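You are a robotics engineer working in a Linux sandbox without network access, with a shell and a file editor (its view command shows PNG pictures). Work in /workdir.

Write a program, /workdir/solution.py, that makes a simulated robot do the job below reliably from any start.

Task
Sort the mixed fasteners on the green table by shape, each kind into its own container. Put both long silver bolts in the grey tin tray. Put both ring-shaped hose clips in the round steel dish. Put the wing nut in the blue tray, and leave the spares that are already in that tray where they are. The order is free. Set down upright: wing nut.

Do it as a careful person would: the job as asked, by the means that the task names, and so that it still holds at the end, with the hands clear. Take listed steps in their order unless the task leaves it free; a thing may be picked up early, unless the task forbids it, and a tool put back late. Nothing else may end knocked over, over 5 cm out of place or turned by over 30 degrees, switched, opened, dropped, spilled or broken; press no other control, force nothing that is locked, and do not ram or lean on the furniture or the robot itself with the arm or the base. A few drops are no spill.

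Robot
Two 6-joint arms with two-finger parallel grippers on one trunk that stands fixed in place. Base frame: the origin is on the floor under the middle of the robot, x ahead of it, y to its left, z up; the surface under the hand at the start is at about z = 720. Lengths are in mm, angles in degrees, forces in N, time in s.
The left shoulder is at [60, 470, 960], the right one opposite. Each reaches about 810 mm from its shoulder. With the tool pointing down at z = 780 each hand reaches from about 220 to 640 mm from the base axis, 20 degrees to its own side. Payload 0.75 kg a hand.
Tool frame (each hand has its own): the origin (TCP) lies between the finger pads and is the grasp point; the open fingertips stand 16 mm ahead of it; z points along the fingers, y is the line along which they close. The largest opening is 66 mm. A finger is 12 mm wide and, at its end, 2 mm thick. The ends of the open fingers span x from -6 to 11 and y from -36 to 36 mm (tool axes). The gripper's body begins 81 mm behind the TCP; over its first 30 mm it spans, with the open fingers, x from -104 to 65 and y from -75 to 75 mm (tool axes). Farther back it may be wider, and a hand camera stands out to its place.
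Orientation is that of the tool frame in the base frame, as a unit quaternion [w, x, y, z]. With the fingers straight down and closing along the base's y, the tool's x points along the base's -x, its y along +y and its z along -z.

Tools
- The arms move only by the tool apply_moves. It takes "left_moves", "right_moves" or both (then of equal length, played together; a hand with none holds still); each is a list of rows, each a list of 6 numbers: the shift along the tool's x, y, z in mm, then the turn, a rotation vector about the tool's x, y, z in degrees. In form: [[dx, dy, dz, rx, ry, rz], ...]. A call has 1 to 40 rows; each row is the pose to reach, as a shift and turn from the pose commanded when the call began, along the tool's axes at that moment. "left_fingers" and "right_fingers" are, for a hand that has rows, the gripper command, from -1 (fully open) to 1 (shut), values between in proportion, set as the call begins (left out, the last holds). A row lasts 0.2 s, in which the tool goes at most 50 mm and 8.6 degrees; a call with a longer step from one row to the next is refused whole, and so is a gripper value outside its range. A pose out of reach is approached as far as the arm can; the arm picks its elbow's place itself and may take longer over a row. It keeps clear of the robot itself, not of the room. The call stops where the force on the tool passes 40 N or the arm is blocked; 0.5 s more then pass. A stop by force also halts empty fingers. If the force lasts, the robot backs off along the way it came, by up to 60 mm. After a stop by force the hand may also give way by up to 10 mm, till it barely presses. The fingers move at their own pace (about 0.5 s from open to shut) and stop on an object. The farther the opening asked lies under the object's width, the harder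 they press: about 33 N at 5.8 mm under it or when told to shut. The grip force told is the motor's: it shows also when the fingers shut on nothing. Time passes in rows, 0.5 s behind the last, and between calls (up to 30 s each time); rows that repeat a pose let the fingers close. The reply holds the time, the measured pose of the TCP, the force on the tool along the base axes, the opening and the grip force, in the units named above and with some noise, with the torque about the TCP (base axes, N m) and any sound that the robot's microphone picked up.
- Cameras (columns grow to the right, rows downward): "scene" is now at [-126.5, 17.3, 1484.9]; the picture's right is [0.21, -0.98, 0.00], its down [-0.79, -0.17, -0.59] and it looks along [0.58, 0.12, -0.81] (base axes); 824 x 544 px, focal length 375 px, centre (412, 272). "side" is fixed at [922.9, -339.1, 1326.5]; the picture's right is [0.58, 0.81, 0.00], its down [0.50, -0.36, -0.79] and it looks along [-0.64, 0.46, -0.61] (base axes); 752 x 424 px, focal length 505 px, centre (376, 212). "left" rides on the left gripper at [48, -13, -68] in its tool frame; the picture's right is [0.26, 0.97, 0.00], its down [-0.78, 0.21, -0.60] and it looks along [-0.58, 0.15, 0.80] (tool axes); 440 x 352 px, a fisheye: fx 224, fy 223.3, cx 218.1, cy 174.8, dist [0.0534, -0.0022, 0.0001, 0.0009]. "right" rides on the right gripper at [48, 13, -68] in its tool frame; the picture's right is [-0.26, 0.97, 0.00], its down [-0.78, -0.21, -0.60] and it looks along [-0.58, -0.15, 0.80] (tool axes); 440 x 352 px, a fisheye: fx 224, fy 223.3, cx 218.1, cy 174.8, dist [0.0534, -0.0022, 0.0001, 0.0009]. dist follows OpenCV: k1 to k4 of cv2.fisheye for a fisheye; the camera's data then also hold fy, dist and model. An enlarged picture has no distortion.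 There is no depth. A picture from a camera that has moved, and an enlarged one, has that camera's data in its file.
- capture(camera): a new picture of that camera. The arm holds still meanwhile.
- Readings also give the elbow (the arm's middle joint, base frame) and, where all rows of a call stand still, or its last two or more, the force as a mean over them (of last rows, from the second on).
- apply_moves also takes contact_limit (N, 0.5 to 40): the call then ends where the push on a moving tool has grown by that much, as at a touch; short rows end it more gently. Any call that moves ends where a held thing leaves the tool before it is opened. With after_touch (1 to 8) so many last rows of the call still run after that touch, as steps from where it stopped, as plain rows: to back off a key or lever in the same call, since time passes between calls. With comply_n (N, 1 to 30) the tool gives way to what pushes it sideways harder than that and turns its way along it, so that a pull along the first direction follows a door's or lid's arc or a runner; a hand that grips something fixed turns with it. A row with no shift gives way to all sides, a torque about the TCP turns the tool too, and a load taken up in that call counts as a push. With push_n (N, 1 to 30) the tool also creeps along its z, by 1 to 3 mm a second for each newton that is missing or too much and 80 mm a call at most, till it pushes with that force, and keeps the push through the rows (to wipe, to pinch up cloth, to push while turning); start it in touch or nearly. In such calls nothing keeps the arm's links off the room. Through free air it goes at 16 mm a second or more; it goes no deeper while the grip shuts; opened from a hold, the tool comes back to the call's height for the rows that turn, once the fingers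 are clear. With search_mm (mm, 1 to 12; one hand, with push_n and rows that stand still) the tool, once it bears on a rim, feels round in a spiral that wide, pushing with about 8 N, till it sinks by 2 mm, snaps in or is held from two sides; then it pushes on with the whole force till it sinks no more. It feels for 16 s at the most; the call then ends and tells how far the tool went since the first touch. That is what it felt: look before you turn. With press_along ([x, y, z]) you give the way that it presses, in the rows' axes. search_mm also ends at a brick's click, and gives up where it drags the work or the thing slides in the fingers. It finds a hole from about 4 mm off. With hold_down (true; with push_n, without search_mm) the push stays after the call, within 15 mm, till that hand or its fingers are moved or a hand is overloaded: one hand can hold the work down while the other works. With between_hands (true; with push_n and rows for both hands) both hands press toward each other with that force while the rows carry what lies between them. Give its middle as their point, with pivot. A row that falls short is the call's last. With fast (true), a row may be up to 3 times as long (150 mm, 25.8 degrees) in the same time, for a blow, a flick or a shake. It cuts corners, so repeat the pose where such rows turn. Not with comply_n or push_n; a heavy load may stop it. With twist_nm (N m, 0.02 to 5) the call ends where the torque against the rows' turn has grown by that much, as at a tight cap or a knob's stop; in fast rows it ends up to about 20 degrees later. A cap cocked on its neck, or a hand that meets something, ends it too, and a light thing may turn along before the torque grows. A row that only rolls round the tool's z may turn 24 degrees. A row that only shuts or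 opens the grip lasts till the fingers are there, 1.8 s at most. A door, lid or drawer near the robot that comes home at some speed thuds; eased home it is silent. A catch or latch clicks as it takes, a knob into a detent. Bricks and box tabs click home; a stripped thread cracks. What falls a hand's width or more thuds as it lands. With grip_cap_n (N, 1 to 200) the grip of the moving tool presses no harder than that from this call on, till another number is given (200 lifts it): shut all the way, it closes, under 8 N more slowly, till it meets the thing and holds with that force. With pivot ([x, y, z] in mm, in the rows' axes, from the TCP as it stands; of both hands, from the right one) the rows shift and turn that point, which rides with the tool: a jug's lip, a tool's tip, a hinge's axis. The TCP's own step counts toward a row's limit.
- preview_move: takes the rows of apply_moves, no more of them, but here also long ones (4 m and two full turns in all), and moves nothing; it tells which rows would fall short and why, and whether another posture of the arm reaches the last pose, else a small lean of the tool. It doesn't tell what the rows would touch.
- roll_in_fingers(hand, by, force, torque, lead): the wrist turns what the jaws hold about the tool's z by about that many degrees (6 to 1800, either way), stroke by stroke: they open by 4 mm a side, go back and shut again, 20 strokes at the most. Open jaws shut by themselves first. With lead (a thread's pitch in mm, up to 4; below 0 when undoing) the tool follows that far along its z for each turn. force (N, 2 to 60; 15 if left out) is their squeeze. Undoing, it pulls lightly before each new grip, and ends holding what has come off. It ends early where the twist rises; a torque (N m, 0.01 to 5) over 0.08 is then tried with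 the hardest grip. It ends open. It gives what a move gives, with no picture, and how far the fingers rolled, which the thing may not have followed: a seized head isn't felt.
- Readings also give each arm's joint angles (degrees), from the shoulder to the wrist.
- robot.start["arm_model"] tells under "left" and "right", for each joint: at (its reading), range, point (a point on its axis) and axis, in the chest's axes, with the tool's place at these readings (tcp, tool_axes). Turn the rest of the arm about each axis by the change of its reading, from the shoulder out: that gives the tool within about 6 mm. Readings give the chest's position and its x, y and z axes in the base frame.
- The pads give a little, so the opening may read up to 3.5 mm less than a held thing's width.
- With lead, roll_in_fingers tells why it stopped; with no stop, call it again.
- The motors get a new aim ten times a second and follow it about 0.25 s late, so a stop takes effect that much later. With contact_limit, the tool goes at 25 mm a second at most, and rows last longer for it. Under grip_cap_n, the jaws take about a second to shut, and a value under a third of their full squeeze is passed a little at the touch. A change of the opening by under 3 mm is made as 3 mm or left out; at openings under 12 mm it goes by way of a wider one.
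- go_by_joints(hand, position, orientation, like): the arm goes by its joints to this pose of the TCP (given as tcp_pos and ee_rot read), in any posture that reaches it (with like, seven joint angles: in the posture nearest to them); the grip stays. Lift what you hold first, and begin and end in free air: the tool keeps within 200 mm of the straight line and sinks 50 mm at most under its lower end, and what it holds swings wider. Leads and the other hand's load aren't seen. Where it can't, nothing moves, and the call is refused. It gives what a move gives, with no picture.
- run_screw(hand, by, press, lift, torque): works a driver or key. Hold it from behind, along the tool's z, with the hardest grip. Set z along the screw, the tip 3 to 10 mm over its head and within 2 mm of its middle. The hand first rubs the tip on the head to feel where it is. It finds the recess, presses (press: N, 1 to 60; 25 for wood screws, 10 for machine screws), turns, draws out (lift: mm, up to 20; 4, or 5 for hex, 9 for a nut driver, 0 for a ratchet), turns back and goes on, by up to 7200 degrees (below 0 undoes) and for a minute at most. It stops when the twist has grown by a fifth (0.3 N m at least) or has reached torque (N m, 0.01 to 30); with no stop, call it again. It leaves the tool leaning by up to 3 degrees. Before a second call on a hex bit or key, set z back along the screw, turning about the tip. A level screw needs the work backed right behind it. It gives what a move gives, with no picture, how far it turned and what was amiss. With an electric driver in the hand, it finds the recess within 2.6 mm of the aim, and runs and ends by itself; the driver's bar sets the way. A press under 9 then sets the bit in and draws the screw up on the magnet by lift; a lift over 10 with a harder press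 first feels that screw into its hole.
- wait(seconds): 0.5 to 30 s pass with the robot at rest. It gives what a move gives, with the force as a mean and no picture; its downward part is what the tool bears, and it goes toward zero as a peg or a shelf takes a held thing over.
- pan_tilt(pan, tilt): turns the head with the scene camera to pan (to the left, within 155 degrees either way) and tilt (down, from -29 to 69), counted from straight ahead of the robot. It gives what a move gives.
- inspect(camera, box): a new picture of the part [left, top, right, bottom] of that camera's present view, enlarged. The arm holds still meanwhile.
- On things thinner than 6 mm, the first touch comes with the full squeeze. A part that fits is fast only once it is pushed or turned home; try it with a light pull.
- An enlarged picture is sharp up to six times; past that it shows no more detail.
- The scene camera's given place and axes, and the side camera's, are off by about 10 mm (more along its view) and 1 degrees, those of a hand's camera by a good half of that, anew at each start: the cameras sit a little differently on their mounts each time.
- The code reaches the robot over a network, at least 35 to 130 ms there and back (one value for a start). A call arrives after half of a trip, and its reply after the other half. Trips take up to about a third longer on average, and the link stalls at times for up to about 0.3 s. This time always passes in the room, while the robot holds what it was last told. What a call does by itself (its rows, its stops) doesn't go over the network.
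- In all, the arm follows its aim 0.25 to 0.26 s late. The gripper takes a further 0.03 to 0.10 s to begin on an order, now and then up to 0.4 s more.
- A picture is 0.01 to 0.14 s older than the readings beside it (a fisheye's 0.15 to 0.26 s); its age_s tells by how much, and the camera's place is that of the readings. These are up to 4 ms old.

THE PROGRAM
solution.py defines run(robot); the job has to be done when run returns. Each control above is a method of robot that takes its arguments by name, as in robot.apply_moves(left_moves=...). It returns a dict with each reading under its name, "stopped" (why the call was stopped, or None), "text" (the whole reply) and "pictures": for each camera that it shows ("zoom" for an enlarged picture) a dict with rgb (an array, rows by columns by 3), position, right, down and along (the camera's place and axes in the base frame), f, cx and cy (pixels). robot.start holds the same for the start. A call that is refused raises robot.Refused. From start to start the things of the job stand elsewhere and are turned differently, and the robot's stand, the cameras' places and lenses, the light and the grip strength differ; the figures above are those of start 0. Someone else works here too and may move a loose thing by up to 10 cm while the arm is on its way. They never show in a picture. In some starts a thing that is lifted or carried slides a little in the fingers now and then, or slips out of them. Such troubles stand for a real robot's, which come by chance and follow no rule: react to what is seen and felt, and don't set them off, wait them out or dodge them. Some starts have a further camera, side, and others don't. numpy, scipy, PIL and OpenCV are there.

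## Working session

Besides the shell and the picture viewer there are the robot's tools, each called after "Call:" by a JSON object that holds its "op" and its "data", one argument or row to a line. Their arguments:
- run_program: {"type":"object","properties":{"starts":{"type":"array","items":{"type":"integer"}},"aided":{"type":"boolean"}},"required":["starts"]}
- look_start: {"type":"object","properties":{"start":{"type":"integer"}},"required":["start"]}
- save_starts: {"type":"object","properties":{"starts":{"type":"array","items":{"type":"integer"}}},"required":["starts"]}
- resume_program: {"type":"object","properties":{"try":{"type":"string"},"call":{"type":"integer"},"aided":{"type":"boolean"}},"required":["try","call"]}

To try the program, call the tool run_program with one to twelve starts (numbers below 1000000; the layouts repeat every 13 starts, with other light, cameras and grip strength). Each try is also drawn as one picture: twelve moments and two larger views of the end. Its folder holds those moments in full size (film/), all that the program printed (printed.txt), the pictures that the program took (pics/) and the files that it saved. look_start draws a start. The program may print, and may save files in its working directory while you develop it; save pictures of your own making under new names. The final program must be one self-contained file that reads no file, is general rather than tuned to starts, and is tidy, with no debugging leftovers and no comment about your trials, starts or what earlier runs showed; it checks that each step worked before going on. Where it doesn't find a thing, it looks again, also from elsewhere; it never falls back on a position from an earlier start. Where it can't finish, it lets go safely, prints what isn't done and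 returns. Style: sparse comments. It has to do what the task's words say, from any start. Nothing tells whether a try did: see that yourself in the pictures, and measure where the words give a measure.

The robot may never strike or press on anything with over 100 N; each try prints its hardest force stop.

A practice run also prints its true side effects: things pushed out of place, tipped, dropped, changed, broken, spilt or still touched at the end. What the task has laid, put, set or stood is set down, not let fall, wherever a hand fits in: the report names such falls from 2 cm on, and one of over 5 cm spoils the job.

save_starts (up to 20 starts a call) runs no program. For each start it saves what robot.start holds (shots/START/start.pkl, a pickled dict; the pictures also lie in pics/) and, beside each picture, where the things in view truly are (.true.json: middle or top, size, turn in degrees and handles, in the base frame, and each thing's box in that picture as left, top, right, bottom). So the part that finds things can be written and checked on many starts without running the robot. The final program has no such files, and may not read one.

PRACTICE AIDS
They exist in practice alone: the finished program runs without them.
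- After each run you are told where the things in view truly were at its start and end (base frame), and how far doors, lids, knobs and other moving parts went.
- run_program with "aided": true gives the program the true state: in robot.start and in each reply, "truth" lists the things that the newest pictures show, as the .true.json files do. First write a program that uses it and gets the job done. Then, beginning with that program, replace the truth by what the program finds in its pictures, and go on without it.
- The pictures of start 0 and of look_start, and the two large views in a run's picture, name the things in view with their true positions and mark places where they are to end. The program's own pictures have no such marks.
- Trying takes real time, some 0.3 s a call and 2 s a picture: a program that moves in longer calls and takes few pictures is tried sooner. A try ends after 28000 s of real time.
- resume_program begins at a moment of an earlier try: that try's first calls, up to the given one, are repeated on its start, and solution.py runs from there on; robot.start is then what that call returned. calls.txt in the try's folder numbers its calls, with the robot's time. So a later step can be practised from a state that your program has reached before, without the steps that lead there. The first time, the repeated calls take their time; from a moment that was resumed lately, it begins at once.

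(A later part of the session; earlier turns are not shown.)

View /workdir/runs/036_start204/film.png

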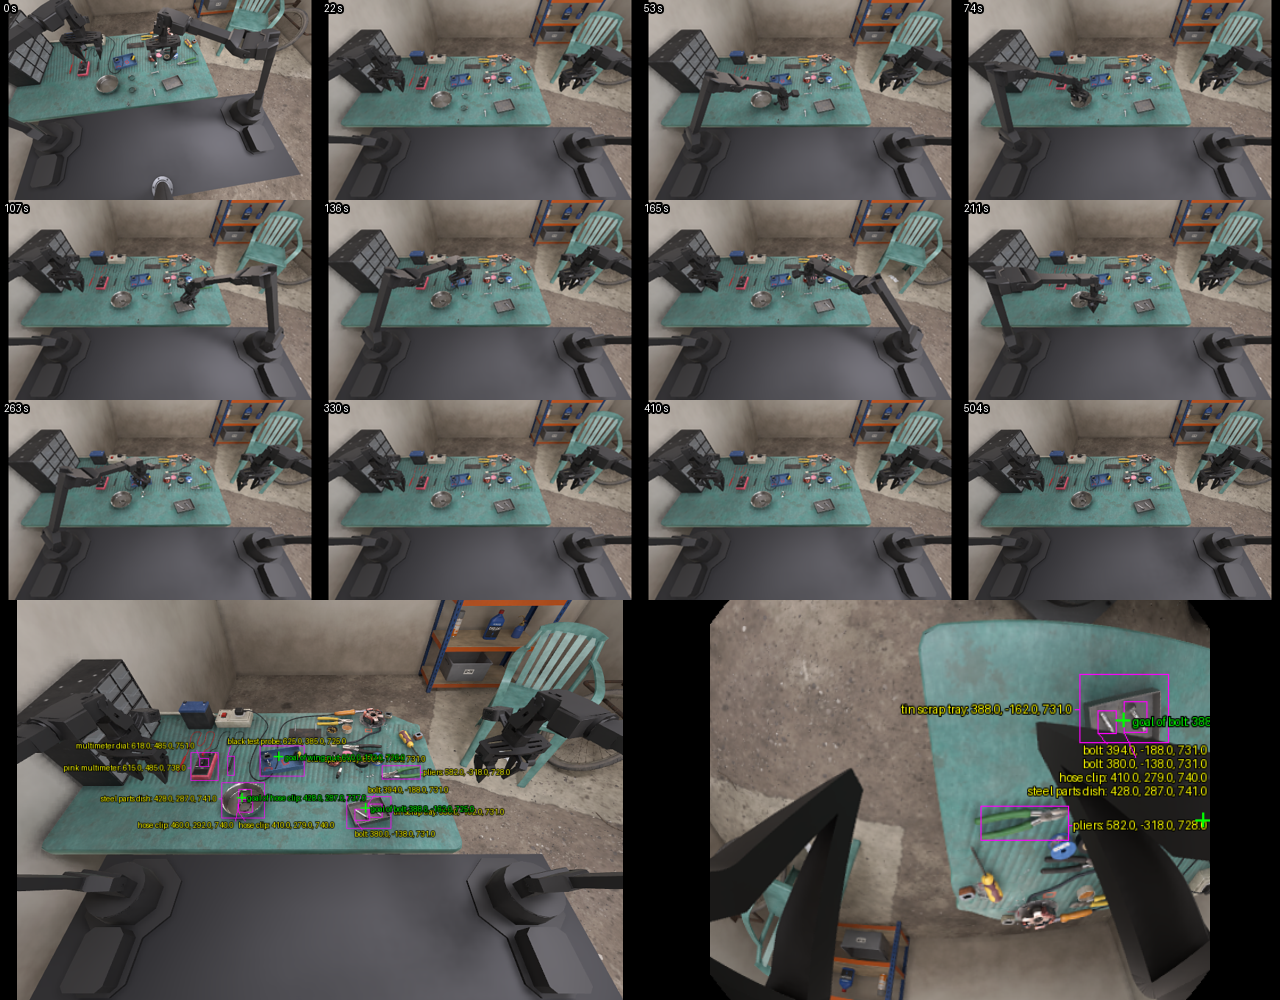

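```bash
cd /workdir; ls runs/036_start204; ls runs/036_start204/pics | wc -l; cut -c1-110 runs/036_start204/calls.txt | grep -vE "apply_moves" | awk '{print $1,$2,$3,$4,$5,$6}' | tr '\n' ';' | cut -c1-5000
```

```text
calls.txt
film
film.png
pics
printed.txt
solution.py
246
1 1.5 s go_by_joints  ;2 3.4 s go_by_joints  ;3 4.6 s pan_tilt  ;4 4.8 s capture  ;5 4.9 s inspect  ;6 5.0 s inspect  ;7 5.2 s inspect  ;8 5.4 s inspect  ;9 5.5 s inspect  ;10 5.7 s inspect  ;11 9.1 s go_by_joints  ;13 10.5 s capture  ;14 14.9 s go_by_joints  ;15 16.6 s go_by_joints  ;17 17.9 s capture  ;18 22.1 s go_by_joints  ;19 28.1 s inspect  ;20 28.2 s inspect  ;21 28.4 s inspect  ;22 28.5 s inspect  ;23 28.7 s inspect  ;24 28.8 s inspect  ;25 42.1 s go_by_joints  ;28 44.9 s inspect  ;30 47.4 s inspect  ;34 51.6 s inspect  ;38 58.5 s capture  ;39 59.4 s inspect  ;41 61.2 s inspect  ;55 77.8 s go_by_joints  ;56 77.9 s inspect  ;57 78.1 s inspect  ;58 78.2 s inspect  ;59 78.4 s inspect  ;60 78.5 s inspect  ;61 78.7 s inspect  ;62 88.9 s go_by_joints  ;65 91.7 s inspect  ;67 94.3 s inspect  ;71 98.7 s inspect  ;75 104.7 s capture  ;76 105.3 s inspect  ;78 106.9 s inspect  ;94 125.9 s go_by_joints  ;95 126.0 s inspect  ;96 126.2 s inspect  ;97 126.3 s inspect  ;98 126.5 s inspect  ;99 126.6 s inspect  ;100 126.8 s inspect  ;101 136.0 s go_by_joints  ;104 138.8 s inspect  ;106 141.3 s inspect  ;110 145.6 s inspect  ;114 152.1 s go_by_joints  ;116 155.6 s go_by_joints  ;117 155.7 s inspect  ;118 155.9 s inspect  ;119 156.0 s inspect  ;120 156.2 s inspect  ;121 156.3 s inspect  ;122 156.5 s inspect  ;123 165.1 s go_by_joints  ;126 167.9 s inspect  ;128 170.5 s inspect  ;132 174.7 s inspect  ;136 181.0 s capture  ;137 181.6 s inspect  ;139 183.1 s inspect  ;156 203.2 s go_by_joints  ;157 203.3 s inspect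  ;158 203.5 s inspect  ;159 203.6 s inspect  ;160 203.8 s inspect  ;161 203.9 s inspect  ;162 204.1 s inspect  ;163 210.7 s go_by_joints  ;166 213.5 s inspect  ;168 216.2 s inspect  ;172 220.1 s inspect  ;177 229.5 s capture  ;178 230.2 s inspect  ;180 231.6 s inspect  ;193 248.1 s go_by_joints  ;194 248.2 s inspect  ;195 248.4 s inspect  ;196 248.5 s inspect  ;197 248.7 s inspect  ;198 248.8 s inspect  ;199 249.0 s inspect  ;200 255.2 s go_by_joints  ;202 257.7 s inspect  ;203 261.1 s go_by_joints  ;204 263.2 s go_by_joints  ;206 264.8 s inspect  ;207 268.1 s go_by_joints  ;208 269.8 s go_by_joints  ;210 271.1 s inspect  ;211 274.1 s go_by_joints  ;212 275.7 s go_by_joints  ;214 277.0 s inspect  ;215 280.0 s go_by_joints  ;217 281.4 s inspect  ;218 284.7 s go_by_joints  ;219 286.6 s go_by_joints  ;221 288.0 s inspect  ;222 290.9 s go_by_joints  ;224 292.3 s inspect  ;225 295.7 s go_by_joints  ;227 297.0 s inspect  ;228 299.8 s go_by_joints  ;229 301.6 s go_by_joints  ;231 303.0 s inspect  ;232 306.0 s go_by_joints  ;233 307.5 s go_by_joints  ;235 308.9 s inspect  ;236 311.6 s go_by_joints  ;237 313.1 s go_by_joints  ;239 314.5 s inspect  ;240 316.9 s go_by_joints  ;241 318.8 s go_by_joints  ;243 320.1 s inspect  ;244 323.4 s go_by_joints  ;245 325.4 s go_by_joints  ;247 326.7 s inspect  ;248 330.1 s go_by_joints  ;249 331.7 s go_by_joints  ;251 333.1 s inspect  ;252 335.9 s go_by_joints  ;253 337.6 s go_by_joints  ;255 338.9 s inspect  ;256 341.7 s go_by_joints  ;257 343.1 s go_by_joints  ;259 344.5 s inspect  ;260 347.3 s go_by_joints  ;261 348.8 s go_by_joints  ;263 350.1 s inspect  ;264 352.7 s go_by_joints  ;265 354.6 s go_by_joints  ;267 355.9 s inspect  ;268 359.1 s go_by_joints  ;269 361.5 s go_by_joints  ;271 362.9 s inspect  ;272 366.6 s go_by_joints  ;273 368.6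 s go_by_joints  ;275 369.9 s inspect  ;276 373.0 s go_by_joints  ;277 375.0 s go_by_joints  ;279 376.4 s inspect  ;280 379.4 s go_by_joints  ;281 381.4 s go_by_joints  ;283 382.8 s inspect  ;284 385.8 s go_by_joints  ;285 387.6 s go_by_joints  ;287 388.9 s inspect  ;288 391.7 s go_by_joints  ;290 393.0 s inspect  ;291 396.5 s go_by_joints  ;292 398.7 s go_by_joints  ;294 400.1 s inspect  ;295 403.1 s go_by_joints  ;296 405.1 s go_by_joints  ;298 406.4 s inspect  ;299 409.7 s go_by_joints  ;300 412.1 s go_by_joints  ;302 413.5 s inspect  ;303 417.0 s go_by_joints  ;304 419.2 s go_by_joints  ;306 420.5 s inspect  ;307 423.8 s go_by_joints  ;310 426.8 s inspect  ;336 458.9 s go_by_joints  ;337 459.0 s inspect  ;338 459.2 s inspect  ;339 459.3 s inspect  ;340 459.4 s inspect  ;341 459.6 s inspect  ;342 459.7 s inspect  ;343 466.2 s go_by_joints  ;346 469.2 s inspect  ;348 471.9 s inspect  ;352 476.1 s inspect  ;356 482.9 s capture  ;357 483.7 s inspect  ;359 485.4 s inspect  ;374 503.3 s go_by_joints  ;375 503.4 s inspect  ;376 503.6 s inspect  ;377 503.7 s inspect  ;378 503.9 s inspect  ;379 504.0 s inspect  ;380 504.1 s inspect  ;
```

Call:
{"op": "run_program", "data": {
  "starts": [206,207,208,209,210,211,212]
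}}

```text
start 206: the program ran to its end; ended at 298 s after 250 calls; force stops 0; side effects: none; picture: runs/037_start206/film.png
truly, at the start (base frame, mm): bolt middle [271.0, -87.0, 729.0], turned -179.0 degrees; tin scrap tray middle [433.0, -146.0, 731.0], turned 40.0 degrees; bolt middle [454.0, 44.0, 729.0], turned 15.0 degrees; hose clip middle [293.0, 91.0, 726.0], turned 153.0 degrees; steel parts dish middle [448.0, 303.0, 741.0], turned -171.0 degrees; hose clip middle [428.0, 100.0, 726.0], turned 96.0 degrees; wing nut middle [395.0, 191.0, 730.0], turned -29.0 degrees; blue spares tray middle [662.0, 150.0, 731.0], turned 176.0 degrees; black test probe middle [625.0, 385.0, 725.0], turned -180.0 degrees; spark plug middle [582.0, -68.0, 728.0], turned 160.0 degrees; yellow spare coil middle [663.0, 122.0, 733.0], turned 170.0 degrees; clear glass fuse middle [565.0, -190.0, 723.0], turned 110.0 degrees; multimeter dial middle [618.0, 485.0, 751.0], turned to -0.0 degrees (shut -48.0, open 48.0); pink multimeter middle [615.0, 485.0, 738.0], turned 90.0 degrees; blown glass fuse middle [595.0, -150.0, 723.0], turned 55.0 degrees; spare fibre washer middle [719.0, 180.0, 722.0], turned -177.0 degrees
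truly, at the end (base frame, mm): bolt middle [412.0, -162.0, 731.0], turned 159.0 degrees; tin scrap tray middle [433.0, -146.0, 731.0], turned 40.0 degrees; bolt middle [446.0, -130.0, 731.0], turned -1.0 degrees; hose clip middle [461.0, 274.0, 740.0], turned -155.0 degrees; steel parts dish middle [448.0, 303.0, 741.0], turned -171.0 degrees; hose clip middle [435.0, 316.0, 740.0], turned 89.0 degrees; wing nut middle [619.0, 162.0, 732.0], turned -31.0 degrees; blue spares tray middle [663.0, 150.0, 731.0], turned 176.0 degrees; multimeter dial middle [618.0, 485.0, 751.0], turned to -0.0 degrees (shut -48.0, open 48.0); pliers middle [582.0, -318.0, 728.0], turned 102.0 degrees; pink multimeter middle [615.0, 485.0, 738.0], turned 90.0 degrees; black test probe middle [625.0, 385.0, 725.0], turned -180.0 degrees
truly, parts that move: multimeter dial turns from -48 (shut) to 48 (open) degrees: -0 at the start, -0 to -0 on the way, -0 at the end
the bolt is not below the fingers; looking again
All parts are in their containers.

start 207: the program ran to its end; ended at 284 s after 230 calls; force stops 0; side effects: none; picture: runs/037_start207/film.png
truly, at the start (base frame, mm): bolt middle [322.0, -114.0, 729.0], turned -87.0 degrees; tin scrap tray middle [426.0, -183.0, 731.0], turned 101.0 degrees; bolt middle [400.0, -81.0, 729.0], turned -172.0 degrees; hose clip middle [293.0, 122.0, 726.0], turned -32.0 degrees; steel parts dish middle [382.0, 288.0, 741.0], turned -133.0 degrees; hose clip middle [376.0, 120.0, 726.0], turned 180.0 degrees; wing nut middle [420.0, 143.0, 730.0], turned -90.0 degrees; blue spares tray middle [651.0, 121.0, 731.0], turned 9.0 degrees; spark plug middle [582.0, -68.0, 728.0], turned 160.0 degrees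; clear glass fuse middle [565.0, -190.0, 723.0], turned 110.0 degrees; blown glass fuse middle [595.0, -150.0, 723.0], turned 55.0 degrees; blue spare coil middle [591.0, 140.0, 733.0], turned 17.0 degrees; copper wire reel middle [653.0, -47.0, 744.0], turned 100.0 degrees; insulating tape middle [645.0, -165.0, 729.0], turned 90.0 degrees; spare fibre washer middle [602.0, 80.0, 722.0], turned 15.0 degrees; yellow spare coil middle [644.0, 150.0, 733.0], turned 4.0 degrees
truly, at the end (base frame, mm): bolt middle [426.0, -211.0, 731.0], turned -142.0 degrees; tin scrap tray middle [426.0, -183.0, 731.0], turned 101.0 degrees; bolt middle [418.0, -162.0, 731.0], turned -132.0 degrees; hose clip middle [362.0, 286.0, 740.0], turned 41.0 degrees; steel parts dish middle [382.0, 288.0, 741.0], turned -133.0 degrees; hose clip middle [411.0, 296.0, 740.0], turned -56.0 degrees; wing nut middle [597.0, 103.0, 732.0], turned -30.0 degrees; blue spares tray middle [651.0, 121.0, 731.0], turned 9.0 degrees; multimeter dial middle [618.0, 485.0, 751.0], turned to -0.0 degrees (shut -48.0, open 48.0); pliers middle [582.0, -318.0, 728.0], turned 102.0 degrees; pink multimeter middle [615.0, 485.0, 738.0], turned 90.0 degrees; black test probe middle [625.0, 385.0, 725.0], turned -180.0 degrees
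truly, parts that move: multimeter dial turns from -48 (shut) to 48 (open) degrees: -0 at the start, -0 to -0 on the way, -0 at the end
All parts are in their containers.

start 208: the program ran to its end; ended at 288 s after 245 calls; force stops 0; side effects: none; picture: runs/037_start208/film.png
truly, at the start (base frame, mm): bolt middle [330.0, 65.0, 729.0], turned -72.0 degrees; tin scrap tray middle [449.0, -108.0, 731.0], turned -15.0 degrees; bolt middle [470.0, 35.0, 729.0], turned 180.0 degrees; hose clip middle [304.0, 246.0, 726.0], turned -118.0 degrees; steel parts dish middle [433.0, 237.0, 741.0], turned 89.0 degrees; hose clip middle [460.0, 100.0, 726.0], turned 65.0 degrees; wing nut middle [265.0, 62.0, 730.0], turned -146.0 degrees; blue spares tray middle [624.0, 133.0, 731.0], turned -114.0 degrees; multimeter dial middle [618.0, 485.0, 751.0], turned to -0.0 degrees (shut -48.0, open 48.0); spark plug middle [582.0, -68.0, 728.0], turned 160.0 degrees; spare fibre washer middle [589.0, 261.0, 720.0], turned -106.0 degrees; pink multimeter middle [615.0, 485.0, 738.0], turned 90.0 degrees; black test probe middle [625.0, 385.0, 725.0], turned -180.0 degrees; clear glass fuse middle [565.0, -190.0, 723.0], turned 110.0 degrees; blown glass fuse middle [595.0, -150.0, 723.0], turned 55.0 degrees; copper wire reel middle [653.0, -47.0, 744.0], turned 100.0 degrees
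truly, at the end (base frame, mm): bolt middle [477.0, -116.0, 731.0], turned -132.0 degrees; tin scrap tray middle [449.0, -108.0, 731.0], turned -15.0 degrees; bolt middle [433.0, -92.0, 729.0], turned -177.0 degrees; hose clip middle [453.0, 247.0, 740.0], turned -124.0 degrees; steel parts dish middle [433.0, 237.0, 741.0], turned 89.0 degrees; hose clip middle [425.0, 202.0, 740.0], turned 22.0 degrees; wing nut middle [591.0, 111.0, 732.0], turned -30.0 degrees; blue spares tray middle [625.0, 133.0, 731.0], turned -114.0 degrees; multimeter dial middle [618.0, 485.0, 751.0], turned to -0.0 degrees (shut -48.0, open 48.0); pliers middle [582.0, -318.0, 728.0], turned 102.0 degrees; pink multimeter middle [615.0, 485.0, 738.0], turned 90.0 degrees; spare fibre washer middle [589.0, 261.0, 720.0], turned -106.0 degrees; black test probe middle [625.0, 385.0, 725.0], turned -180.0 degrees
truly, parts that move: multimeter dial turns from -48 (shut) to 48 (open) degrees: -0 at the start, -0 to -0 on the way, -0 at the end
the right arm did not get there: stopped in row 5 (right hand): the held thing left the tool; looking again
All parts are in their containers.

start 209: the program ran to its end; ended at 295 s after 234 calls; force stops 0; side effects: none; picture: runs/037_start209/film.png
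truly, at the start (base frame, mm): bolt middle [359.0, -246.0, 729.0], turned -166.0 degrees; tin scrap tray middle [463.0, -186.0, 731.0], turned -86.0 degrees; bolt middle [367.0, -151.0, 729.0], turned -76.0 degrees; hose clip middle [277.0, -7.0, 726.0], turned -46.0 degrees; steel parts dish middle [346.0, 198.0, 741.0], turned 170.0 degrees; hose clip middle [354.0, 40.0, 726.0], turned -84.0 degrees; wing nut middle [406.0, -30.0, 730.0], turned -117.0 degrees; blue spares tray middle [605.0, 27.0, 731.0], turned -86.0 degrees; clear glass fuse middle [565.0, -290.0, 723.0], turned 110.0 degrees; pliers middle [582.0, -417.0, 728.0], turned 102.0 degrees; blown glass fuse middle [595.0, -250.0, 723.0], turned 55.0 degrees; solder reel middle [650.0, -330.0, 733.0], turned 120.0 degrees; insulating tape middle [645.0, -265.0, 729.0], turned 90.0 degrees; spark plug middle [582.0, -167.0, 728.0], turned 160.0 degrees; copper wire reel middle [653.0, -147.0, 744.0], turned 100.0 degrees; flux pot lid middle [685.0, -205.0, 723.0], turned 90.0 degrees
truly, at the end (base frame, mm): bolt middle [463.0, -203.0, 731.0], turned -171.0 degrees; tin scrap tray middle [463.0, -186.0, 731.0], turned -86.0 degrees; bolt middle [457.0, -165.0, 731.0], turned -141.0 degrees; hose clip middle [346.0, 226.0, 740.0], turned -63.0 degrees; steel parts dish middle [346.0, 198.0, 741.0], turned 170.0 degrees; hose clip middle [358.0, 175.0, 740.0], turned -96.0 degrees; wing nut middle [604.0, 66.0, 732.0], turned -19.0 degrees; blue spares tray middle [605.0, 27.0, 731.0], turned -86.0 degrees; pliers middle [582.0, -417.0, 728.0], turned 102.0 degrees; clear glass fuse middle [565.0, -290.0, 723.0], turned 110.0 degrees; multimeter dial middle [618.0, 385.0, 751.0], turned to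 -0.0 degrees (shut -48.0, open 48.0); pink multimeter middle [615.0, 385.0, 738.0], turned 90.0 degrees
truly, parts that move: multimeter dial turns from -48 (shut) to 48 (open) degrees: -0 at the start, -0 to -0 on the way, -0 at the end; top left parts cabinet drawer slides from 0 (shut) to 125 (open) mm: 0 at the start, 0 to 0 on the way, 0 at the end
the bolt has been moved; looking again
All parts are in their containers.

start 210: the program ran to its end; ended at 284 s after 236 calls; force stops 0; side effects: none; picture: runs/037_start210/film.png
truly, at the start (base frame, mm): bolt middle [273.0, 27.0, 729.0], turned -110.0 degrees; tin scrap tray middle [388.0, -118.0, 731.0], turned -164.0 degrees; bolt middle [490.0, 24.0, 729.0], turned -7.0 degrees; hose clip middle [353.0, 278.0, 726.0], turned 75.0 degrees; steel parts dish middle [526.0, 259.0, 744.0], turned -7.0 degrees; hose clip middle [429.0, 141.0, 726.0], turned 91.0 degrees; wing nut middle [324.0, 36.0, 730.0], turned -179.0 degrees; blue spares tray middle [595.0, 80.0, 731.0], turned 90.0 degrees; black test probe middle [625.0, 385.0, 725.0], turned -180.0 degrees; multimeter dial middle [618.0, 485.0, 751.0], turned to -0.0 degrees (shut -48.0, open 48.0); pink multimeter middle [615.0, 485.0, 738.0], turned 90.0 degrees; spark plug middle [582.0, -68.0, 728.0], turned 160.0 degrees; blue spare coil middle [567.0, 25.0, 733.0], turned 98.0 degrees; yellow spare coil middle [567.0, 78.0, 733.0], turned 84.0 degrees; clear glass fuse middle [565.0, -190.0, 723.0], turned 110.0 degrees; blown glass fuse middle [595.0, -150.0, 723.0], turned 55.0 degrees
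truly, at the end (base frame, mm): bolt middle [366.0, -126.0, 730.0], turned -97.0 degrees; tin scrap tray middle [388.0, -118.0, 731.0], turned -164.0 degrees; bolt middle [417.0, -106.0, 731.0], turned -62.0 degrees; hose clip middle [517.0, 288.0, 742.0], turned 82.0 degrees; steel parts dish middle [524.0, 265.0, 744.0], turned -5.0 degrees; hose clip middle [538.0, 233.0, 745.0], turned 48.0 degrees; wing nut middle [586.0, 122.0, 732.0], turned 159.0 degrees; blue spares tray middle [595.0, 80.0, 731.0], turned 90.0 degrees; multimeter dial middle [618.0, 485.0, 751.0], turned to -0.0 degrees (shut -48.0, open 48.0); pliers middle [582.0, -318.0, 728.0], turned 102.0 degrees; pink multimeter middle [615.0, 485.0, 738.0], turned 90.0 degrees; black test probe middle [625.0, 385.0, 725.0], turned -180.0 degrees
truly, parts that move: multimeter dial turns from -48 (shut) to 48 (open) degrees: -0 at the start, -0 to -0 on the way, -0 at the end
the right arm did not get there: stopped in row 8 (right hand): the held thing left the tool; looking again
All parts are in their containers.

start 211: the program ran to its end; ended at 279 s after 225 calls; force stops 0; side effects: none; picture: runs/037_start211/film.png
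truly, at the start (base frame, mm): bolt middle [268.0, -183.0, 729.0], turned -136.0 degrees; tin scrap tray middle [429.0, -291.0, 731.0], turned 92.0 degrees; bolt middle [397.0, -50.0, 729.0], turned -20.0 degrees; hose clip middle [300.0, 161.0, 726.0], turned 141.0 degrees; steel parts dish middle [435.0, 169.0, 741.0], turned 167.0 degrees; hose clip middle [280.0, 1.0, 726.0], turned 13.0 degrees; wing nut middle [234.0, -110.0, 730.0], turned -5.0 degrees; blue spares tray middle [601.0, -17.0, 731.0], turned 11.0 degrees; blue spare coil middle [541.0, 0.0, 733.0], turned 19.0 degrees; yellow spare coil middle [594.0, 10.0, 733.0], turned 5.0 degrees; spark plug middle [532.0, -168.0, 728.0], turned 160.0 degrees; spare fibre washer middle [554.0, -60.0, 722.0], turned 16.0 degrees; clear glass fuse middle [515.0, -290.0, 723.0], turned 110.0 degrees; blown glass fuse middle [545.0, -250.0, 723.0], turned 55.0 degrees; spare fibre washer middle [598.0, -49.0, 722.0], turned 4.0 degrees; copper wire reel middle [603.0, -147.0, 744.0], turned 100.0 degrees
truly, at the end (base frame, mm): bolt middle [430.0, -312.0, 731.0], turned -171.0 degrees; tin scrap tray middle [429.0, -291.0, 731.0], turned 92.0 degrees; bolt middle [435.0, -264.0, 731.0], turned 39.0 degrees; hose clip middle [432.0, 136.0, 740.0], turned 172.0 degrees; steel parts dish middle [435.0, 169.0, 741.0], turned 167.0 degrees; hose clip middle [447.0, 191.0, 740.0], turned 35.0 degrees; wing nut middle [567.0, -33.0, 732.0], turned -149.0 degrees; blue spares tray middle [601.0, -17.0, 731.0], turned 11.0 degrees; multimeter dial middle [568.0, 385.0, 751.0], turned to -0.0 degrees (shut -48.0, open 48.0); pliers middle [532.0, -418.0, 728.0], turned 102.0 degrees; pink multimeter middle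 [565.0, 385.0, 738.0], turned 90.0 degrees; clear glass fuse middle [515.0, -290.0, 723.0], turned 110.0 degrees; red test probe middle [575.0, 490.0, 725.0], turned 180.0 degrees; top left parts cabinet drawer middle [524.0, 761.0, 968.0], slid to 0.0 (shut 0.0, open 125.0); blown glass fuse middle [545.0, -250.0, 723.0], turned 55.0 degrees; solder reel middle [600.0, -330.0, 733.0], turned 120.0 degrees
truly, parts that move: multimeter dial turns from -48 (shut) to 48 (open) degrees: -0 at the start, -0 to -0 on the way, -0 at the end; top left parts cabinet drawer slides from 0 (shut) to 125 (open) mm: 0 at the start, 0 to 0 on the way, 0 at the end; second left parts cabinet drawer slides from 0 (shut) to 125 (open) mm: 0 at the start, 0 to 0 on the way, 0 at the end
All parts are in their containers.

start 212: the program ran to its end; ended at 316 s after 262 calls; force stops 0; side effects: none; picture: runs/037_start212/film.png
truly, at the start (base frame, mm): bolt middle [230.0, -33.0, 729.0], turned 87.0 degrees; tin scrap tray middle [354.0, -166.0, 731.0], turned 76.0 degrees; bolt middle [398.0, -45.0, 729.0], turned 129.0 degrees; hose clip middle [300.0, 168.0, 726.0], turned -100.0 degrees; steel parts dish middle [359.0, 308.0, 741.0], turned -65.0 degrees; hose clip middle [391.0, 49.0, 726.0], turned -52.0 degrees; wing nut middle [451.0, 113.0, 730.0], turned -85.0 degrees; blue spares tray middle [592.0, 82.0, 731.0], turned 10.0 degrees; black test probe middle [575.0, 385.0, 725.0], turned -180.0 degrees; multimeter dial middle [568.0, 485.0, 751.0], turned to -0.0 degrees (shut -48.0, open 48.0); pink multimeter middle [565.0, 485.0, 738.0], turned 90.0 degrees; blue spare coil middle [532.0, 100.0, 733.0], turned 18.0 degrees;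 yellow spare coil middle [585.0, 110.0, 733.0], turned 4.0 degrees; spark plug middle [532.0, -68.0, 728.0], turned 160.0 degrees; clear glass fuse middle [515.0, -190.0, 723.0], turned 110.0 degrees; blown glass fuse middle [545.0, -150.0, 723.0], turned 55.0 degrees
truly, at the end (base frame, mm): bolt middle [363.0, -146.0, 731.0], turned 40.0 degrees; tin scrap tray middle [354.0, -166.0, 731.0], turned 76.0 degrees; bolt middle [351.0, -188.0, 731.0], turned 18.0 degrees; hose clip middle [376.0, 284.0, 740.0], turned -99.0 degrees; steel parts dish middle [359.0, 308.0, 741.0], turned -65.0 degrees; hose clip middle [351.0, 333.0, 740.0], turned -157.0 degrees; wing nut middle [628.0, 59.0, 732.0], turned -31.0 degrees; blue spares tray middle [592.0, 82.0, 731.0], turned 10.0 degrees; multimeter dial middle [568.0, 485.0, 751.0], turned to -0.0 degrees (shut -48.0, open 48.0); pink multimeter middle [565.0, 485.0, 738.0], turned 90.0 degrees; pliers middle [532.0, -318.0, 728.0], turned 102.0 degrees; black test probe middle [575.0, 385.0, 725.0], turned -180.0 degrees; red test probe middle [575.0, 590.0, 725.0], turned 180.0 degrees; clear glass fuse middle [515.0, -190.0, 723.0], turned 110.0 degrees; solder reel middle [600.0, -230.0, 733.0], turned 120.0 degrees
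truly, parts that move: multimeter dial turns from -48 (shut) to 48 (open) degrees: -0 at the start, -0 to -0 on the way, -0 at the end
the bolt is not where it was; looking again
All parts are in their containers.
```

```bash
cd /workdir; ls runs/036_start204/pics | grep -v json | tr '\n' ' ' | cut -c1-2500; echo; ls runs/037_start210/pics | grep -v json | tail -8; ls runs/037_start210/film
```

```text
000_left.png 000_right.png 000_scene.png 000_side.png 004_scene.png 005_zoom.png 006_zoom.png 007_zoom.png 008_zoom.png 009_zoom.png 010_zoom.png 014_left.png 019_right.png 022_zoom.png 024_zoom.png 025_zoom.png 026_zoom.png 027_zoom.png 028_zoom.png 033_zoom.png 036_zoom.png 040_zoom.png 046_left.png 047_zoom.png 049_zoom.png 067_zoom.png 068_zoom.png 069_zoom.png 070_zoom.png 071_zoom.png 072_zoom.png 077_zoom.png 080_zoom.png 084_zoom.png 089_right.png 090_zoom.png 093_zoom.png 113_zoom.png 114_zoom.png 115_zoom.png 116_zoom.png 117_zoom.png 118_zoom.png 123_zoom.png 125_zoom.png 130_zoom.png 138_zoom.png 139_zoom.png 140_zoom.png 141_zoom.png 142_zoom.png 143_zoom.png 148_zoom.png 150_zoom.png 155_zoom.png 159_right.png 160_zoom.png 162_zoom.png 182_zoom.png 183_zoom.png 184_zoom.png 185_zoom.png 186_zoom.png 187_zoom.png 192_zoom.png 194_zoom.png 198_zoom.png 204_left.png 205_zoom.png 207_zoom.png 222_zoom.png 223_zoom.png 224_zoom.png 225_zoom.png 227_zoom.png 228_zoom.png 231_zoom.png 236_zoom.png 240_zoom.png 244_zoom.png 248_zoom.png 252_zoom.png 255_zoom.png 259_zoom.png 263_zoom.png 267_zoom.png 272_zoom.png 276_zoom.png 280_zoom.png 285_zoom.png 289_zoom.png 293_zoom.png 298_zoom.png 302_zoom.png 306_zoom.png 311_zoom.png 315_zoom.png 319_zoom.png 324_zoom.png 327_zoom.png 331_zoom.png 335_zoom.png 340_zoom.png 344_zoom.png 348_zoom.png 377_zoom.png 378_zoom.png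 379_zoom.png 380_zoom.png 381_zoom.png 382_zoom.png 386_zoom.png 388_zoom.png 392_zoom.png 397_left.png 398_zoom.png 400_zoom.png 416_zoom.png 417_zoom.png 418_zoom.png 419_zoom.png 420_zoom.png 421_zoom.png 

244_zoom.png
246_zoom.png
262_zoom.png
263_zoom.png
264_zoom.png
265_zoom.png
266_zoom.png
267_zoom.png
00_0s.png
01_16s.png
02_38s.png
03_57s.png
04_74s.png
05_96s.png
06_123s.png
07_147s.png
08_179s.png
09_210s.png
10_249s.png
11_284s.png
```

```bash
cd /workdir; python3 - <<'E'
import cv2, numpy as np
def im(p,s=420):
    a=cv2.imread(p); k=s/max(a.shape[:2]); a=cv2.resize(a,None,fx=k,fy=k,interpolation=cv2.INTER_AREA)
    o=np.zeros((s,s,3),np.uint8); o[:a.shape[0],:a.shape[1]]=a
    cv2.putText(o,p.split('/')[1][-3:]+' '+p.split('/')[-1][:3],(5,18),0,0.6,(0,255,255),2); return o
A='runs/036_start204/pics/%s_zoom.png'; B='runs/037_start210/pics/%s_zoom.png'
r1=np.hstack([im(A%n) for n in ('348','386','418')])
r2=np.hstack([im(A%'421'),im(B%'264'),im(B%'267')])
cv2.imwrite('v/chk.png',np.vstack([r1,r2]))
E
```

```text
(no output)
```

View /workdir/v/chk.png

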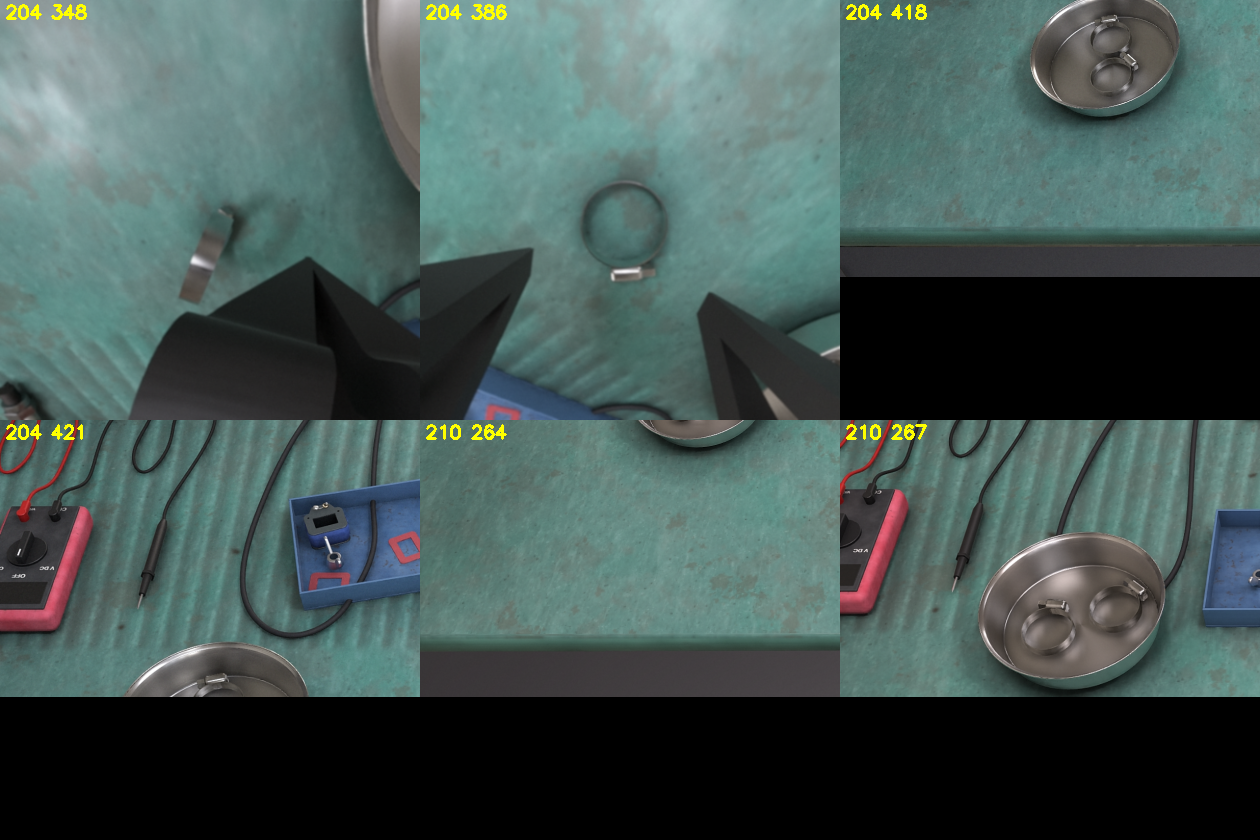

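Call:
{"op": "run_program", "data": {
  "starts": [3001,3002,3003,3004,3005,3006]
}}

```text
start 3001: the program ran to its end; ended at 273 s after 232 calls; force stops 0; side effects: none; picture: runs/038_start3001/film.png
truly, at the start (base frame, mm): bolt middle [271.0, -87.0, 729.0], turned -179.0 degrees; tin scrap tray middle [433.0, -146.0, 731.0], turned 40.0 degrees; bolt middle [454.0, 44.0, 729.0], turned 15.0 degrees; hose clip middle [293.0, 91.0, 726.0], turned 153.0 degrees; steel parts dish middle [448.0, 303.0, 741.0], turned -171.0 degrees; hose clip middle [428.0, 100.0, 726.0], turned 96.0 degrees; wing nut middle [395.0, 191.0, 730.0], turned -29.0 degrees; blue spares tray middle [662.0, 150.0, 731.0], turned 176.0 degrees; spark plug middle [582.0, -68.0, 728.0], turned 160.0 degrees; yellow spare coil middle [663.0, 122.0, 733.0], turned 170.0 degrees; clear glass fuse middle [565.0, -190.0, 723.0], turned 110.0 degrees; black test probe middle [625.0, 385.0, 725.0], turned -180.0 degrees; blown glass fuse middle [595.0, -150.0, 723.0], turned 55.0 degrees; spare fibre washer middle [719.0, 180.0, 722.0], turned -177.0 degrees; multimeter dial middle [618.0, 485.0, 751.0], turned to -0.0 degrees (shut -48.0, open 48.0); blue spare coil middle [716.0, 118.0, 733.0], turned -175.0 degrees
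truly, at the end (base frame, mm): bolt middle [453.0, -123.0, 731.0], turned 158.0 degrees; tin scrap tray middle [433.0, -146.0, 731.0], turned 40.0 degrees; bolt middle [429.0, -157.0, 731.0], turned 1.0 degrees; hose clip middle [457.0, 270.0, 740.0], turned 174.0 degrees; steel parts dish middle [448.0, 303.0, 741.0], turned -171.0 degrees; hose clip middle [433.0, 317.0, 740.0], turned 106.0 degrees; wing nut middle [618.0, 164.0, 732.0], turned -30.0 degrees; blue spares tray middle [662.0, 150.0, 731.0], turned 176.0 degrees; multimeter dial middle [618.0, 485.0, 751.0], turned to -0.0 degrees (shut -48.0, open 48.0); pliers middle [582.0, -318.0, 728.0], turned 102.0 degrees; pink multimeter middle [615.0, 485.0, 738.0], turned 90.0 degrees; black test probe middle [625.0, 385.0, 725.0], turned -180.0 degrees
truly, parts that move: multimeter dial turns from -48 (shut) to 48 (open) degrees: -0 at the start, -0 to -0 on the way, -0 at the end
the bolt is not where it was; looking again
All parts are in their containers.

start 3002: the program ran to its end; ended at 284 s after 230 calls; force stops 0; side effects: none; picture: runs/038_start3002/film.png
truly, at the start (base frame, mm): bolt middle [322.0, -114.0, 729.0], turned -87.0 degrees; tin scrap tray middle [426.0, -183.0, 731.0], turned 101.0 degrees; bolt middle [400.0, -81.0, 729.0], turned -172.0 degrees; hose clip middle [293.0, 122.0, 726.0], turned -32.0 degrees; steel parts dish middle [382.0, 288.0, 741.0], turned -133.0 degrees; hose clip middle [376.0, 120.0, 726.0], turned 180.0 degrees; wing nut middle [420.0, 143.0, 730.0], turned -90.0 degrees; blue spares tray middle [651.0, 121.0, 731.0], turned 9.0 degrees; spark plug middle [582.0, -68.0, 728.0], turned 160.0 degrees; clear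 glass fuse middle [565.0, -190.0, 723.0], turned 110.0 degrees; blue spare coil middle [591.0, 140.0, 733.0], turned 17.0 degrees; blown glass fuse middle [595.0, -150.0, 723.0], turned 55.0 degrees; spare fibre washer middle [602.0, 80.0, 722.0], turned 15.0 degrees; copper wire reel middle [653.0, -47.0, 744.0], turned 100.0 degrees; yellow spare coil middle [644.0, 150.0, 733.0], turned 4.0 degrees; insulating tape middle [645.0, -165.0, 729.0], turned 90.0 degrees
truly, at the end (base frame, mm): bolt middle [417.0, -156.0, 731.0], turned -140.0 degrees; tin scrap tray middle [426.0, -183.0, 731.0], turned 101.0 degrees; bolt middle [428.0, -206.0, 731.0], turned -131.0 degrees; hose clip middle [364.0, 278.0, 740.0], turned 48.0 degrees; steel parts dish middle [382.0, 288.0, 741.0], turned -133.0 degrees; hose clip middle [418.0, 289.0, 740.0], turned -76.0 degrees; wing nut middle [598.0, 103.0, 732.0], turned -30.0 degrees; blue spares tray middle [651.0, 121.0, 731.0], turned 9.0 degrees; multimeter dial middle [618.0, 485.0, 751.0], turned to -0.0 degrees (shut -48.0, open 48.0); pliers middle [582.0, -318.0, 728.0], turned 102.0 degrees; pink multimeter middle [615.0, 485.0, 738.0], turned 90.0 degrees
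truly, parts that move: multimeter dial turns from -48 (shut) to 48 (open) degrees: -0 at the start, -0 to -0 on the way, -0 at the end
the wing nut has been moved; looking again
All parts are in their containers.

start 3003: the program ran to its end; ended at 288 s after 228 calls; force stops 0; side effects: none; picture: runs/038_start3003/film.png
truly, at the start (base frame, mm): bolt middle [330.0, 65.0, 729.0], turned -72.0 degrees; tin scrap tray middle [449.0, -108.0, 731.0], turned -15.0 degrees; bolt middle [470.0, 35.0, 729.0], turned 180.0 degrees; hose clip middle [304.0, 246.0, 726.0], turned -118.0 degrees; steel parts dish middle [433.0, 237.0, 741.0], turned 89.0 degrees; hose clip middle [460.0, 100.0, 726.0], turned 65.0 degrees; wing nut middle [265.0, 62.0, 730.0], turned -146.0 degrees; blue spares tray middle [624.0, 133.0, 731.0], turned -114.0 degrees; spare fibre washer middle [589.0, 261.0, 720.0], turned -106.0 degrees; black test probe middle [625.0, 385.0, 725.0], turned -180.0 degrees; multimeter dial middle [618.0, 485.0, 751.0], turned to -0.0 degrees (shut -48.0, open 48.0); spare fibre washer middle [599.0, 153.0, 722.0], turned -121.0 degrees; pink multimeter middle [615.0, 485.0, 738.0], turned 90.0 degrees; yellow spare coil middle [647.0, 116.0, 733.0], turned -122.0 degrees; blue spare coil middle [673.0, 147.0, 732.0], turned 150.0 degrees; red test probe middle [625.0, 590.0, 725.0], turned 180.0 degrees
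truly, at the end (base frame, mm): bolt middle [473.0, -117.0, 731.0], turned -131.0 degrees; tin scrap tray middle [449.0, -108.0, 731.0], turned -15.0 degrees; bolt middle [428.0, -101.0, 731.0], turned -164.0 degrees; hose clip middle [441.0, 206.0, 740.0], turned -164.0 degrees; steel parts dish middle [433.0, 237.0, 741.0], turned 89.0 degrees; hose clip middle [425.0, 258.0, 740.0], turned 76.0 degrees; wing nut middle [598.0, 110.0, 732.0], turned -29.0 degrees; blue spares tray middle [624.0, 133.0, 731.0], turned -114.0 degrees; pliers middle [582.0, -318.0, 728.0], turned 102.0 degrees; multimeter dial middle [618.0, 485.0, 751.0], turned to -0.0 degrees (shut -48.0, open 48.0); pink multimeter middle [615.0, 485.0, 738.0], turned 90.0 degrees
truly, parts that move: multimeter dial turns from -48 (shut) to 48 (open) degrees: -0 at the start, -0 to -0 on the way, -0 at the end
All parts are in their containers.

start 3004: the program ran to its end; ended at 265 s after 219 calls; force stops 0; side effects: none; picture: runs/038_start3004/film.png
truly, at the start (base frame, mm): bolt middle [359.0, -246.0, 729.0], turned -166.0 degrees; tin scrap tray middle [463.0, -186.0, 731.0], turned -86.0 degrees; bolt middle [367.0, -151.0, 729.0], turned -76.0 degrees; hose clip middle [277.0, -7.0, 726.0], turned -46.0 degrees; steel parts dish middle [346.0, 198.0, 741.0], turned 170.0 degrees; hose clip middle [354.0, 40.0, 726.0], turned -84.0 degrees; wing nut middle [406.0, -30.0, 730.0], turned -117.0 degrees; blue spares tray middle [605.0, 27.0, 731.0], turned -86.0 degrees; spare fibre washer middle [569.0, 80.0, 722.0], turned -81.0 degrees; spark plug middle [582.0, -167.0, 728.0], turned 160.0 degrees; clear glass fuse middle [565.0, -290.0, 723.0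], turned 110.0 degrees; spare fibre washer middle [574.0, 34.0, 722.0], turned -93.0 degrees; blown glass fuse middle [595.0, -250.0, 723.0], turned 55.0 degrees; yellow spare coil middle [630.0, 36.0, 733.0], turned -91.0 degrees; copper wire reel middle [653.0, -147.0, 744.0], turned 100.0 degrees; insulating tape middle [645.0, -265.0, 729.0], turned 90.0 degrees
truly, at the end (base frame, mm): bolt middle [464.0, -159.0, 731.0], turned -172.0 degrees; tin scrap tray middle [463.0, -186.0, 731.0], turned -86.0 degrees; bolt middle [462.0, -208.0, 731.0], turned -132.0 degrees; hose clip middle [338.0, 218.0, 740.0], turned -35.0 degrees; steel parts dish middle [346.0, 198.0, 741.0], turned 170.0 degrees; hose clip middle [353.0, 174.0, 740.0], turned -109.0 degrees; wing nut middle [598.0, 71.0, 732.0], turned -10.0 degrees; blue spares tray middle [604.0, 28.0, 731.0], turned -85.0 degrees; pliers middle [582.0, -417.0, 728.0], turned 102.0 degrees; multimeter dial middle [618.0, 385.0, 751.0], turned to -0.0 degrees (shut -48.0, open 48.0); clear glass fuse middle [565.0, -290.0, 723.0], turned 110.0 degrees; pink multimeter middle [615.0, 385.0, 738.0], turned 90.0 degrees; top left parts cabinet drawer middle [574.0, 761.0, 968.0], slid to 0.0 (shut 0.0, open 125.0); red test probe middle [625.0, 490.0, 725.0], turned -180.0 degrees
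truly, parts that move: multimeter dial turns from -48 (shut) to 48 (open) degrees: -0 at the start, -0 to -0 on the way, -0 at the end; top left parts cabinet drawer slides from 0 (shut) to 125 (open) mm: 0 at the start, 0 to 0 on the way, 0 at the end; second left parts cabinet drawer slides from 0 (shut) to 125 (open) mm: 0 at the start, 0 to 0 on the way, 0 at the end
All parts are in their containers.

start 3005: the program ran to its end; ended at 266 s after 227 calls; force stops 0; side effects: none; picture: runs/038_start3005/film.png
truly, at the start (base frame, mm): bolt middle [273.0, 27.0, 729.0], turned -110.0 degrees; tin scrap tray middle [388.0, -118.0, 731.0], turned -164.0 degrees; bolt middle [490.0, 24.0, 729.0], turned -7.0 degrees; hose clip middle [353.0, 278.0, 726.0], turned 75.0 degrees; steel parts dish middle [526.0, 259.0, 744.0], turned -7.0 degrees; hose clip middle [429.0, 141.0, 726.0], turned 91.0 degrees; wing nut middle [324.0, 36.0, 730.0], turned -179.0 degrees; blue spares tray middle [595.0, 80.0, 731.0], turned 90.0 degrees; spark plug middle [582.0, -68.0, 728.0], turned 160.0 degrees; clear glass fuse middle [565.0, -190.0, 723.0], turned 110.0 degrees; blown glass fuse middle [595.0, -150.0, 723.0], turned 55.0 degrees; blue spare coil middle [567.0, 25.0, 733.0], turned 98.0 degrees; copper wire reel middle [653.0, -47.0, 744.0], turned 100.0 degrees; yellow spare coil middle [567.0, 78.0, 733.0], turned 84.0 degrees; insulating tape middle [645.0, -165.0, 729.0], turned 90.0 degrees; black test probe middle [625.0, 385.0, 725.0], turned -180.0 degrees
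truly, at the end (base frame, mm): bolt middle [411.0, -114.0, 731.0], turned -101.0 degrees; tin scrap tray middle [388.0, -118.0, 731.0], turned -164.0 degrees; bolt middle [365.0, -118.0, 731.0], turned -71.0 degrees; hose clip middle [520.0, 284.0, 743.0], turned 76.0 degrees; steel parts dish middle [526.0, 259.0, 744.0], turned -5.0 degrees; hose clip middle [539.0, 232.0, 745.0], turned 36.0 degrees; wing nut middle [584.0, 126.0, 732.0], turned 150.0 degrees; blue spares tray middle [595.0, 80.0, 731.0], turned 90.0 degrees; multimeter dial middle [618.0, 485.0, 751.0], turned to -0.0 degrees (shut -48.0, open 48.0); pink multimeter middle [615.0, 485.0, 738.0], turned 90.0 degrees; pliers middle [582.0, -318.0, 728.0], turned 102.0 degrees; black test probe middle [625.0, 385.0, 725.0], turned -180.0 degrees
truly, parts that move: multimeter dial turns from -48 (shut) to 48 (open) degrees: -0 at the start, -0 to -0 on the way, -0 at the end
All parts are in their containers.

start 3006: the program ran to its end; ended at 264 s after 221 calls; force stops 0; side effects: none; picture: runs/038_start3006/film.png
truly, at the start (base frame, mm): bolt middle [268.0, -183.0, 729.0], turned -136.0 degrees; tin scrap tray middle [429.0, -291.0, 731.0], turned 92.0 degrees; bolt middle [397.0, -50.0, 729.0], turned -20.0 degrees; hose clip middle [300.0, 161.0, 726.0], turned 141.0 degrees; steel parts dish middle [435.0, 169.0, 741.0], turned 167.0 degrees; hose clip middle [280.0, 1.0, 726.0], turned 13.0 degrees; wing nut middle [234.0, -110.0, 730.0], turned -5.0 degrees; blue spares tray middle [601.0, -17.0, 731.0], turned 11.0 degrees; clear glass fuse middle [515.0, -290.0, 723.0], turned 110.0 degrees; spark plug middle [532.0, -167.0, 728.0], turned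 160.0 degrees; blown glass fuse middle [545.0, -250.0, 723.0], turned 55.0 degrees; insulating tape middle [595.0, -265.0, 729.0], turned 90.0 degrees; copper wire reel middle [603.0, -147.0, 744.0], turned 100.0 degrees; solder reel middle [600.0, -330.0, 733.0], turned 120.0 degrees; spare fibre washer middle [554.0, -60.0, 722.0], turned 16.0 degrees; blue spare coil middle [541.0, 0.0, 733.0], turned 19.0 degrees
truly, at the end (base frame, mm): bolt middle [430.0, -318.0, 731.0], turned -152.0 degrees; tin scrap tray middle [430.0, -291.0, 731.0], turned 92.0 degrees; bolt middle [430.0, -265.0, 731.0], turned 28.0 degrees; hose clip middle [464.0, 175.0, 740.0], turned 118.0 degrees; steel parts dish middle [435.0, 169.0, 741.0], turned 167.0 degrees; hose clip middle [414.0, 171.0, 740.0], turned 19.0 degrees; wing nut middle [575.0, -28.0, 732.0], turned -141.0 degrees; blue spares tray middle [601.0, -17.0, 731.0], turned 11.0 degrees; multimeter dial middle [568.0, 385.0, 751.0], turned to -0.0 degrees (shut -48.0, open 48.0); pliers middle [532.0, -417.0, 728.0], turned 102.0 degrees; pink multimeter middle [565.0, 385.0, 738.0], turned 90.0 degrees; clear glass fuse middle [515.0, -290.0, 723.0], turned 110.0 degrees; red test probe middle [575.0, 490.0, 725.0], turned -180.0 degrees; top left parts cabinet drawer middle [524.0, 761.0, 968.0], slid to 0.0 (shut 0.0, open 125.0); black test probe middle [575.0, 285.0, 725.0], turned -180.0 degrees; blown glass fuse middle [545.0, -250.0, 723.0], turned 55.0 degrees
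truly, parts that move: multimeter dial turns from -48 (shut) to 48 (open) degrees: -0 at the start, -0 to -0 on the way, -0 at the end; top left parts cabinet drawer slides from 0 (shut) to 125 (open) mm: 0 at the start, 0 to 0 on the way, 0 at the end
All parts are in their containers.
```

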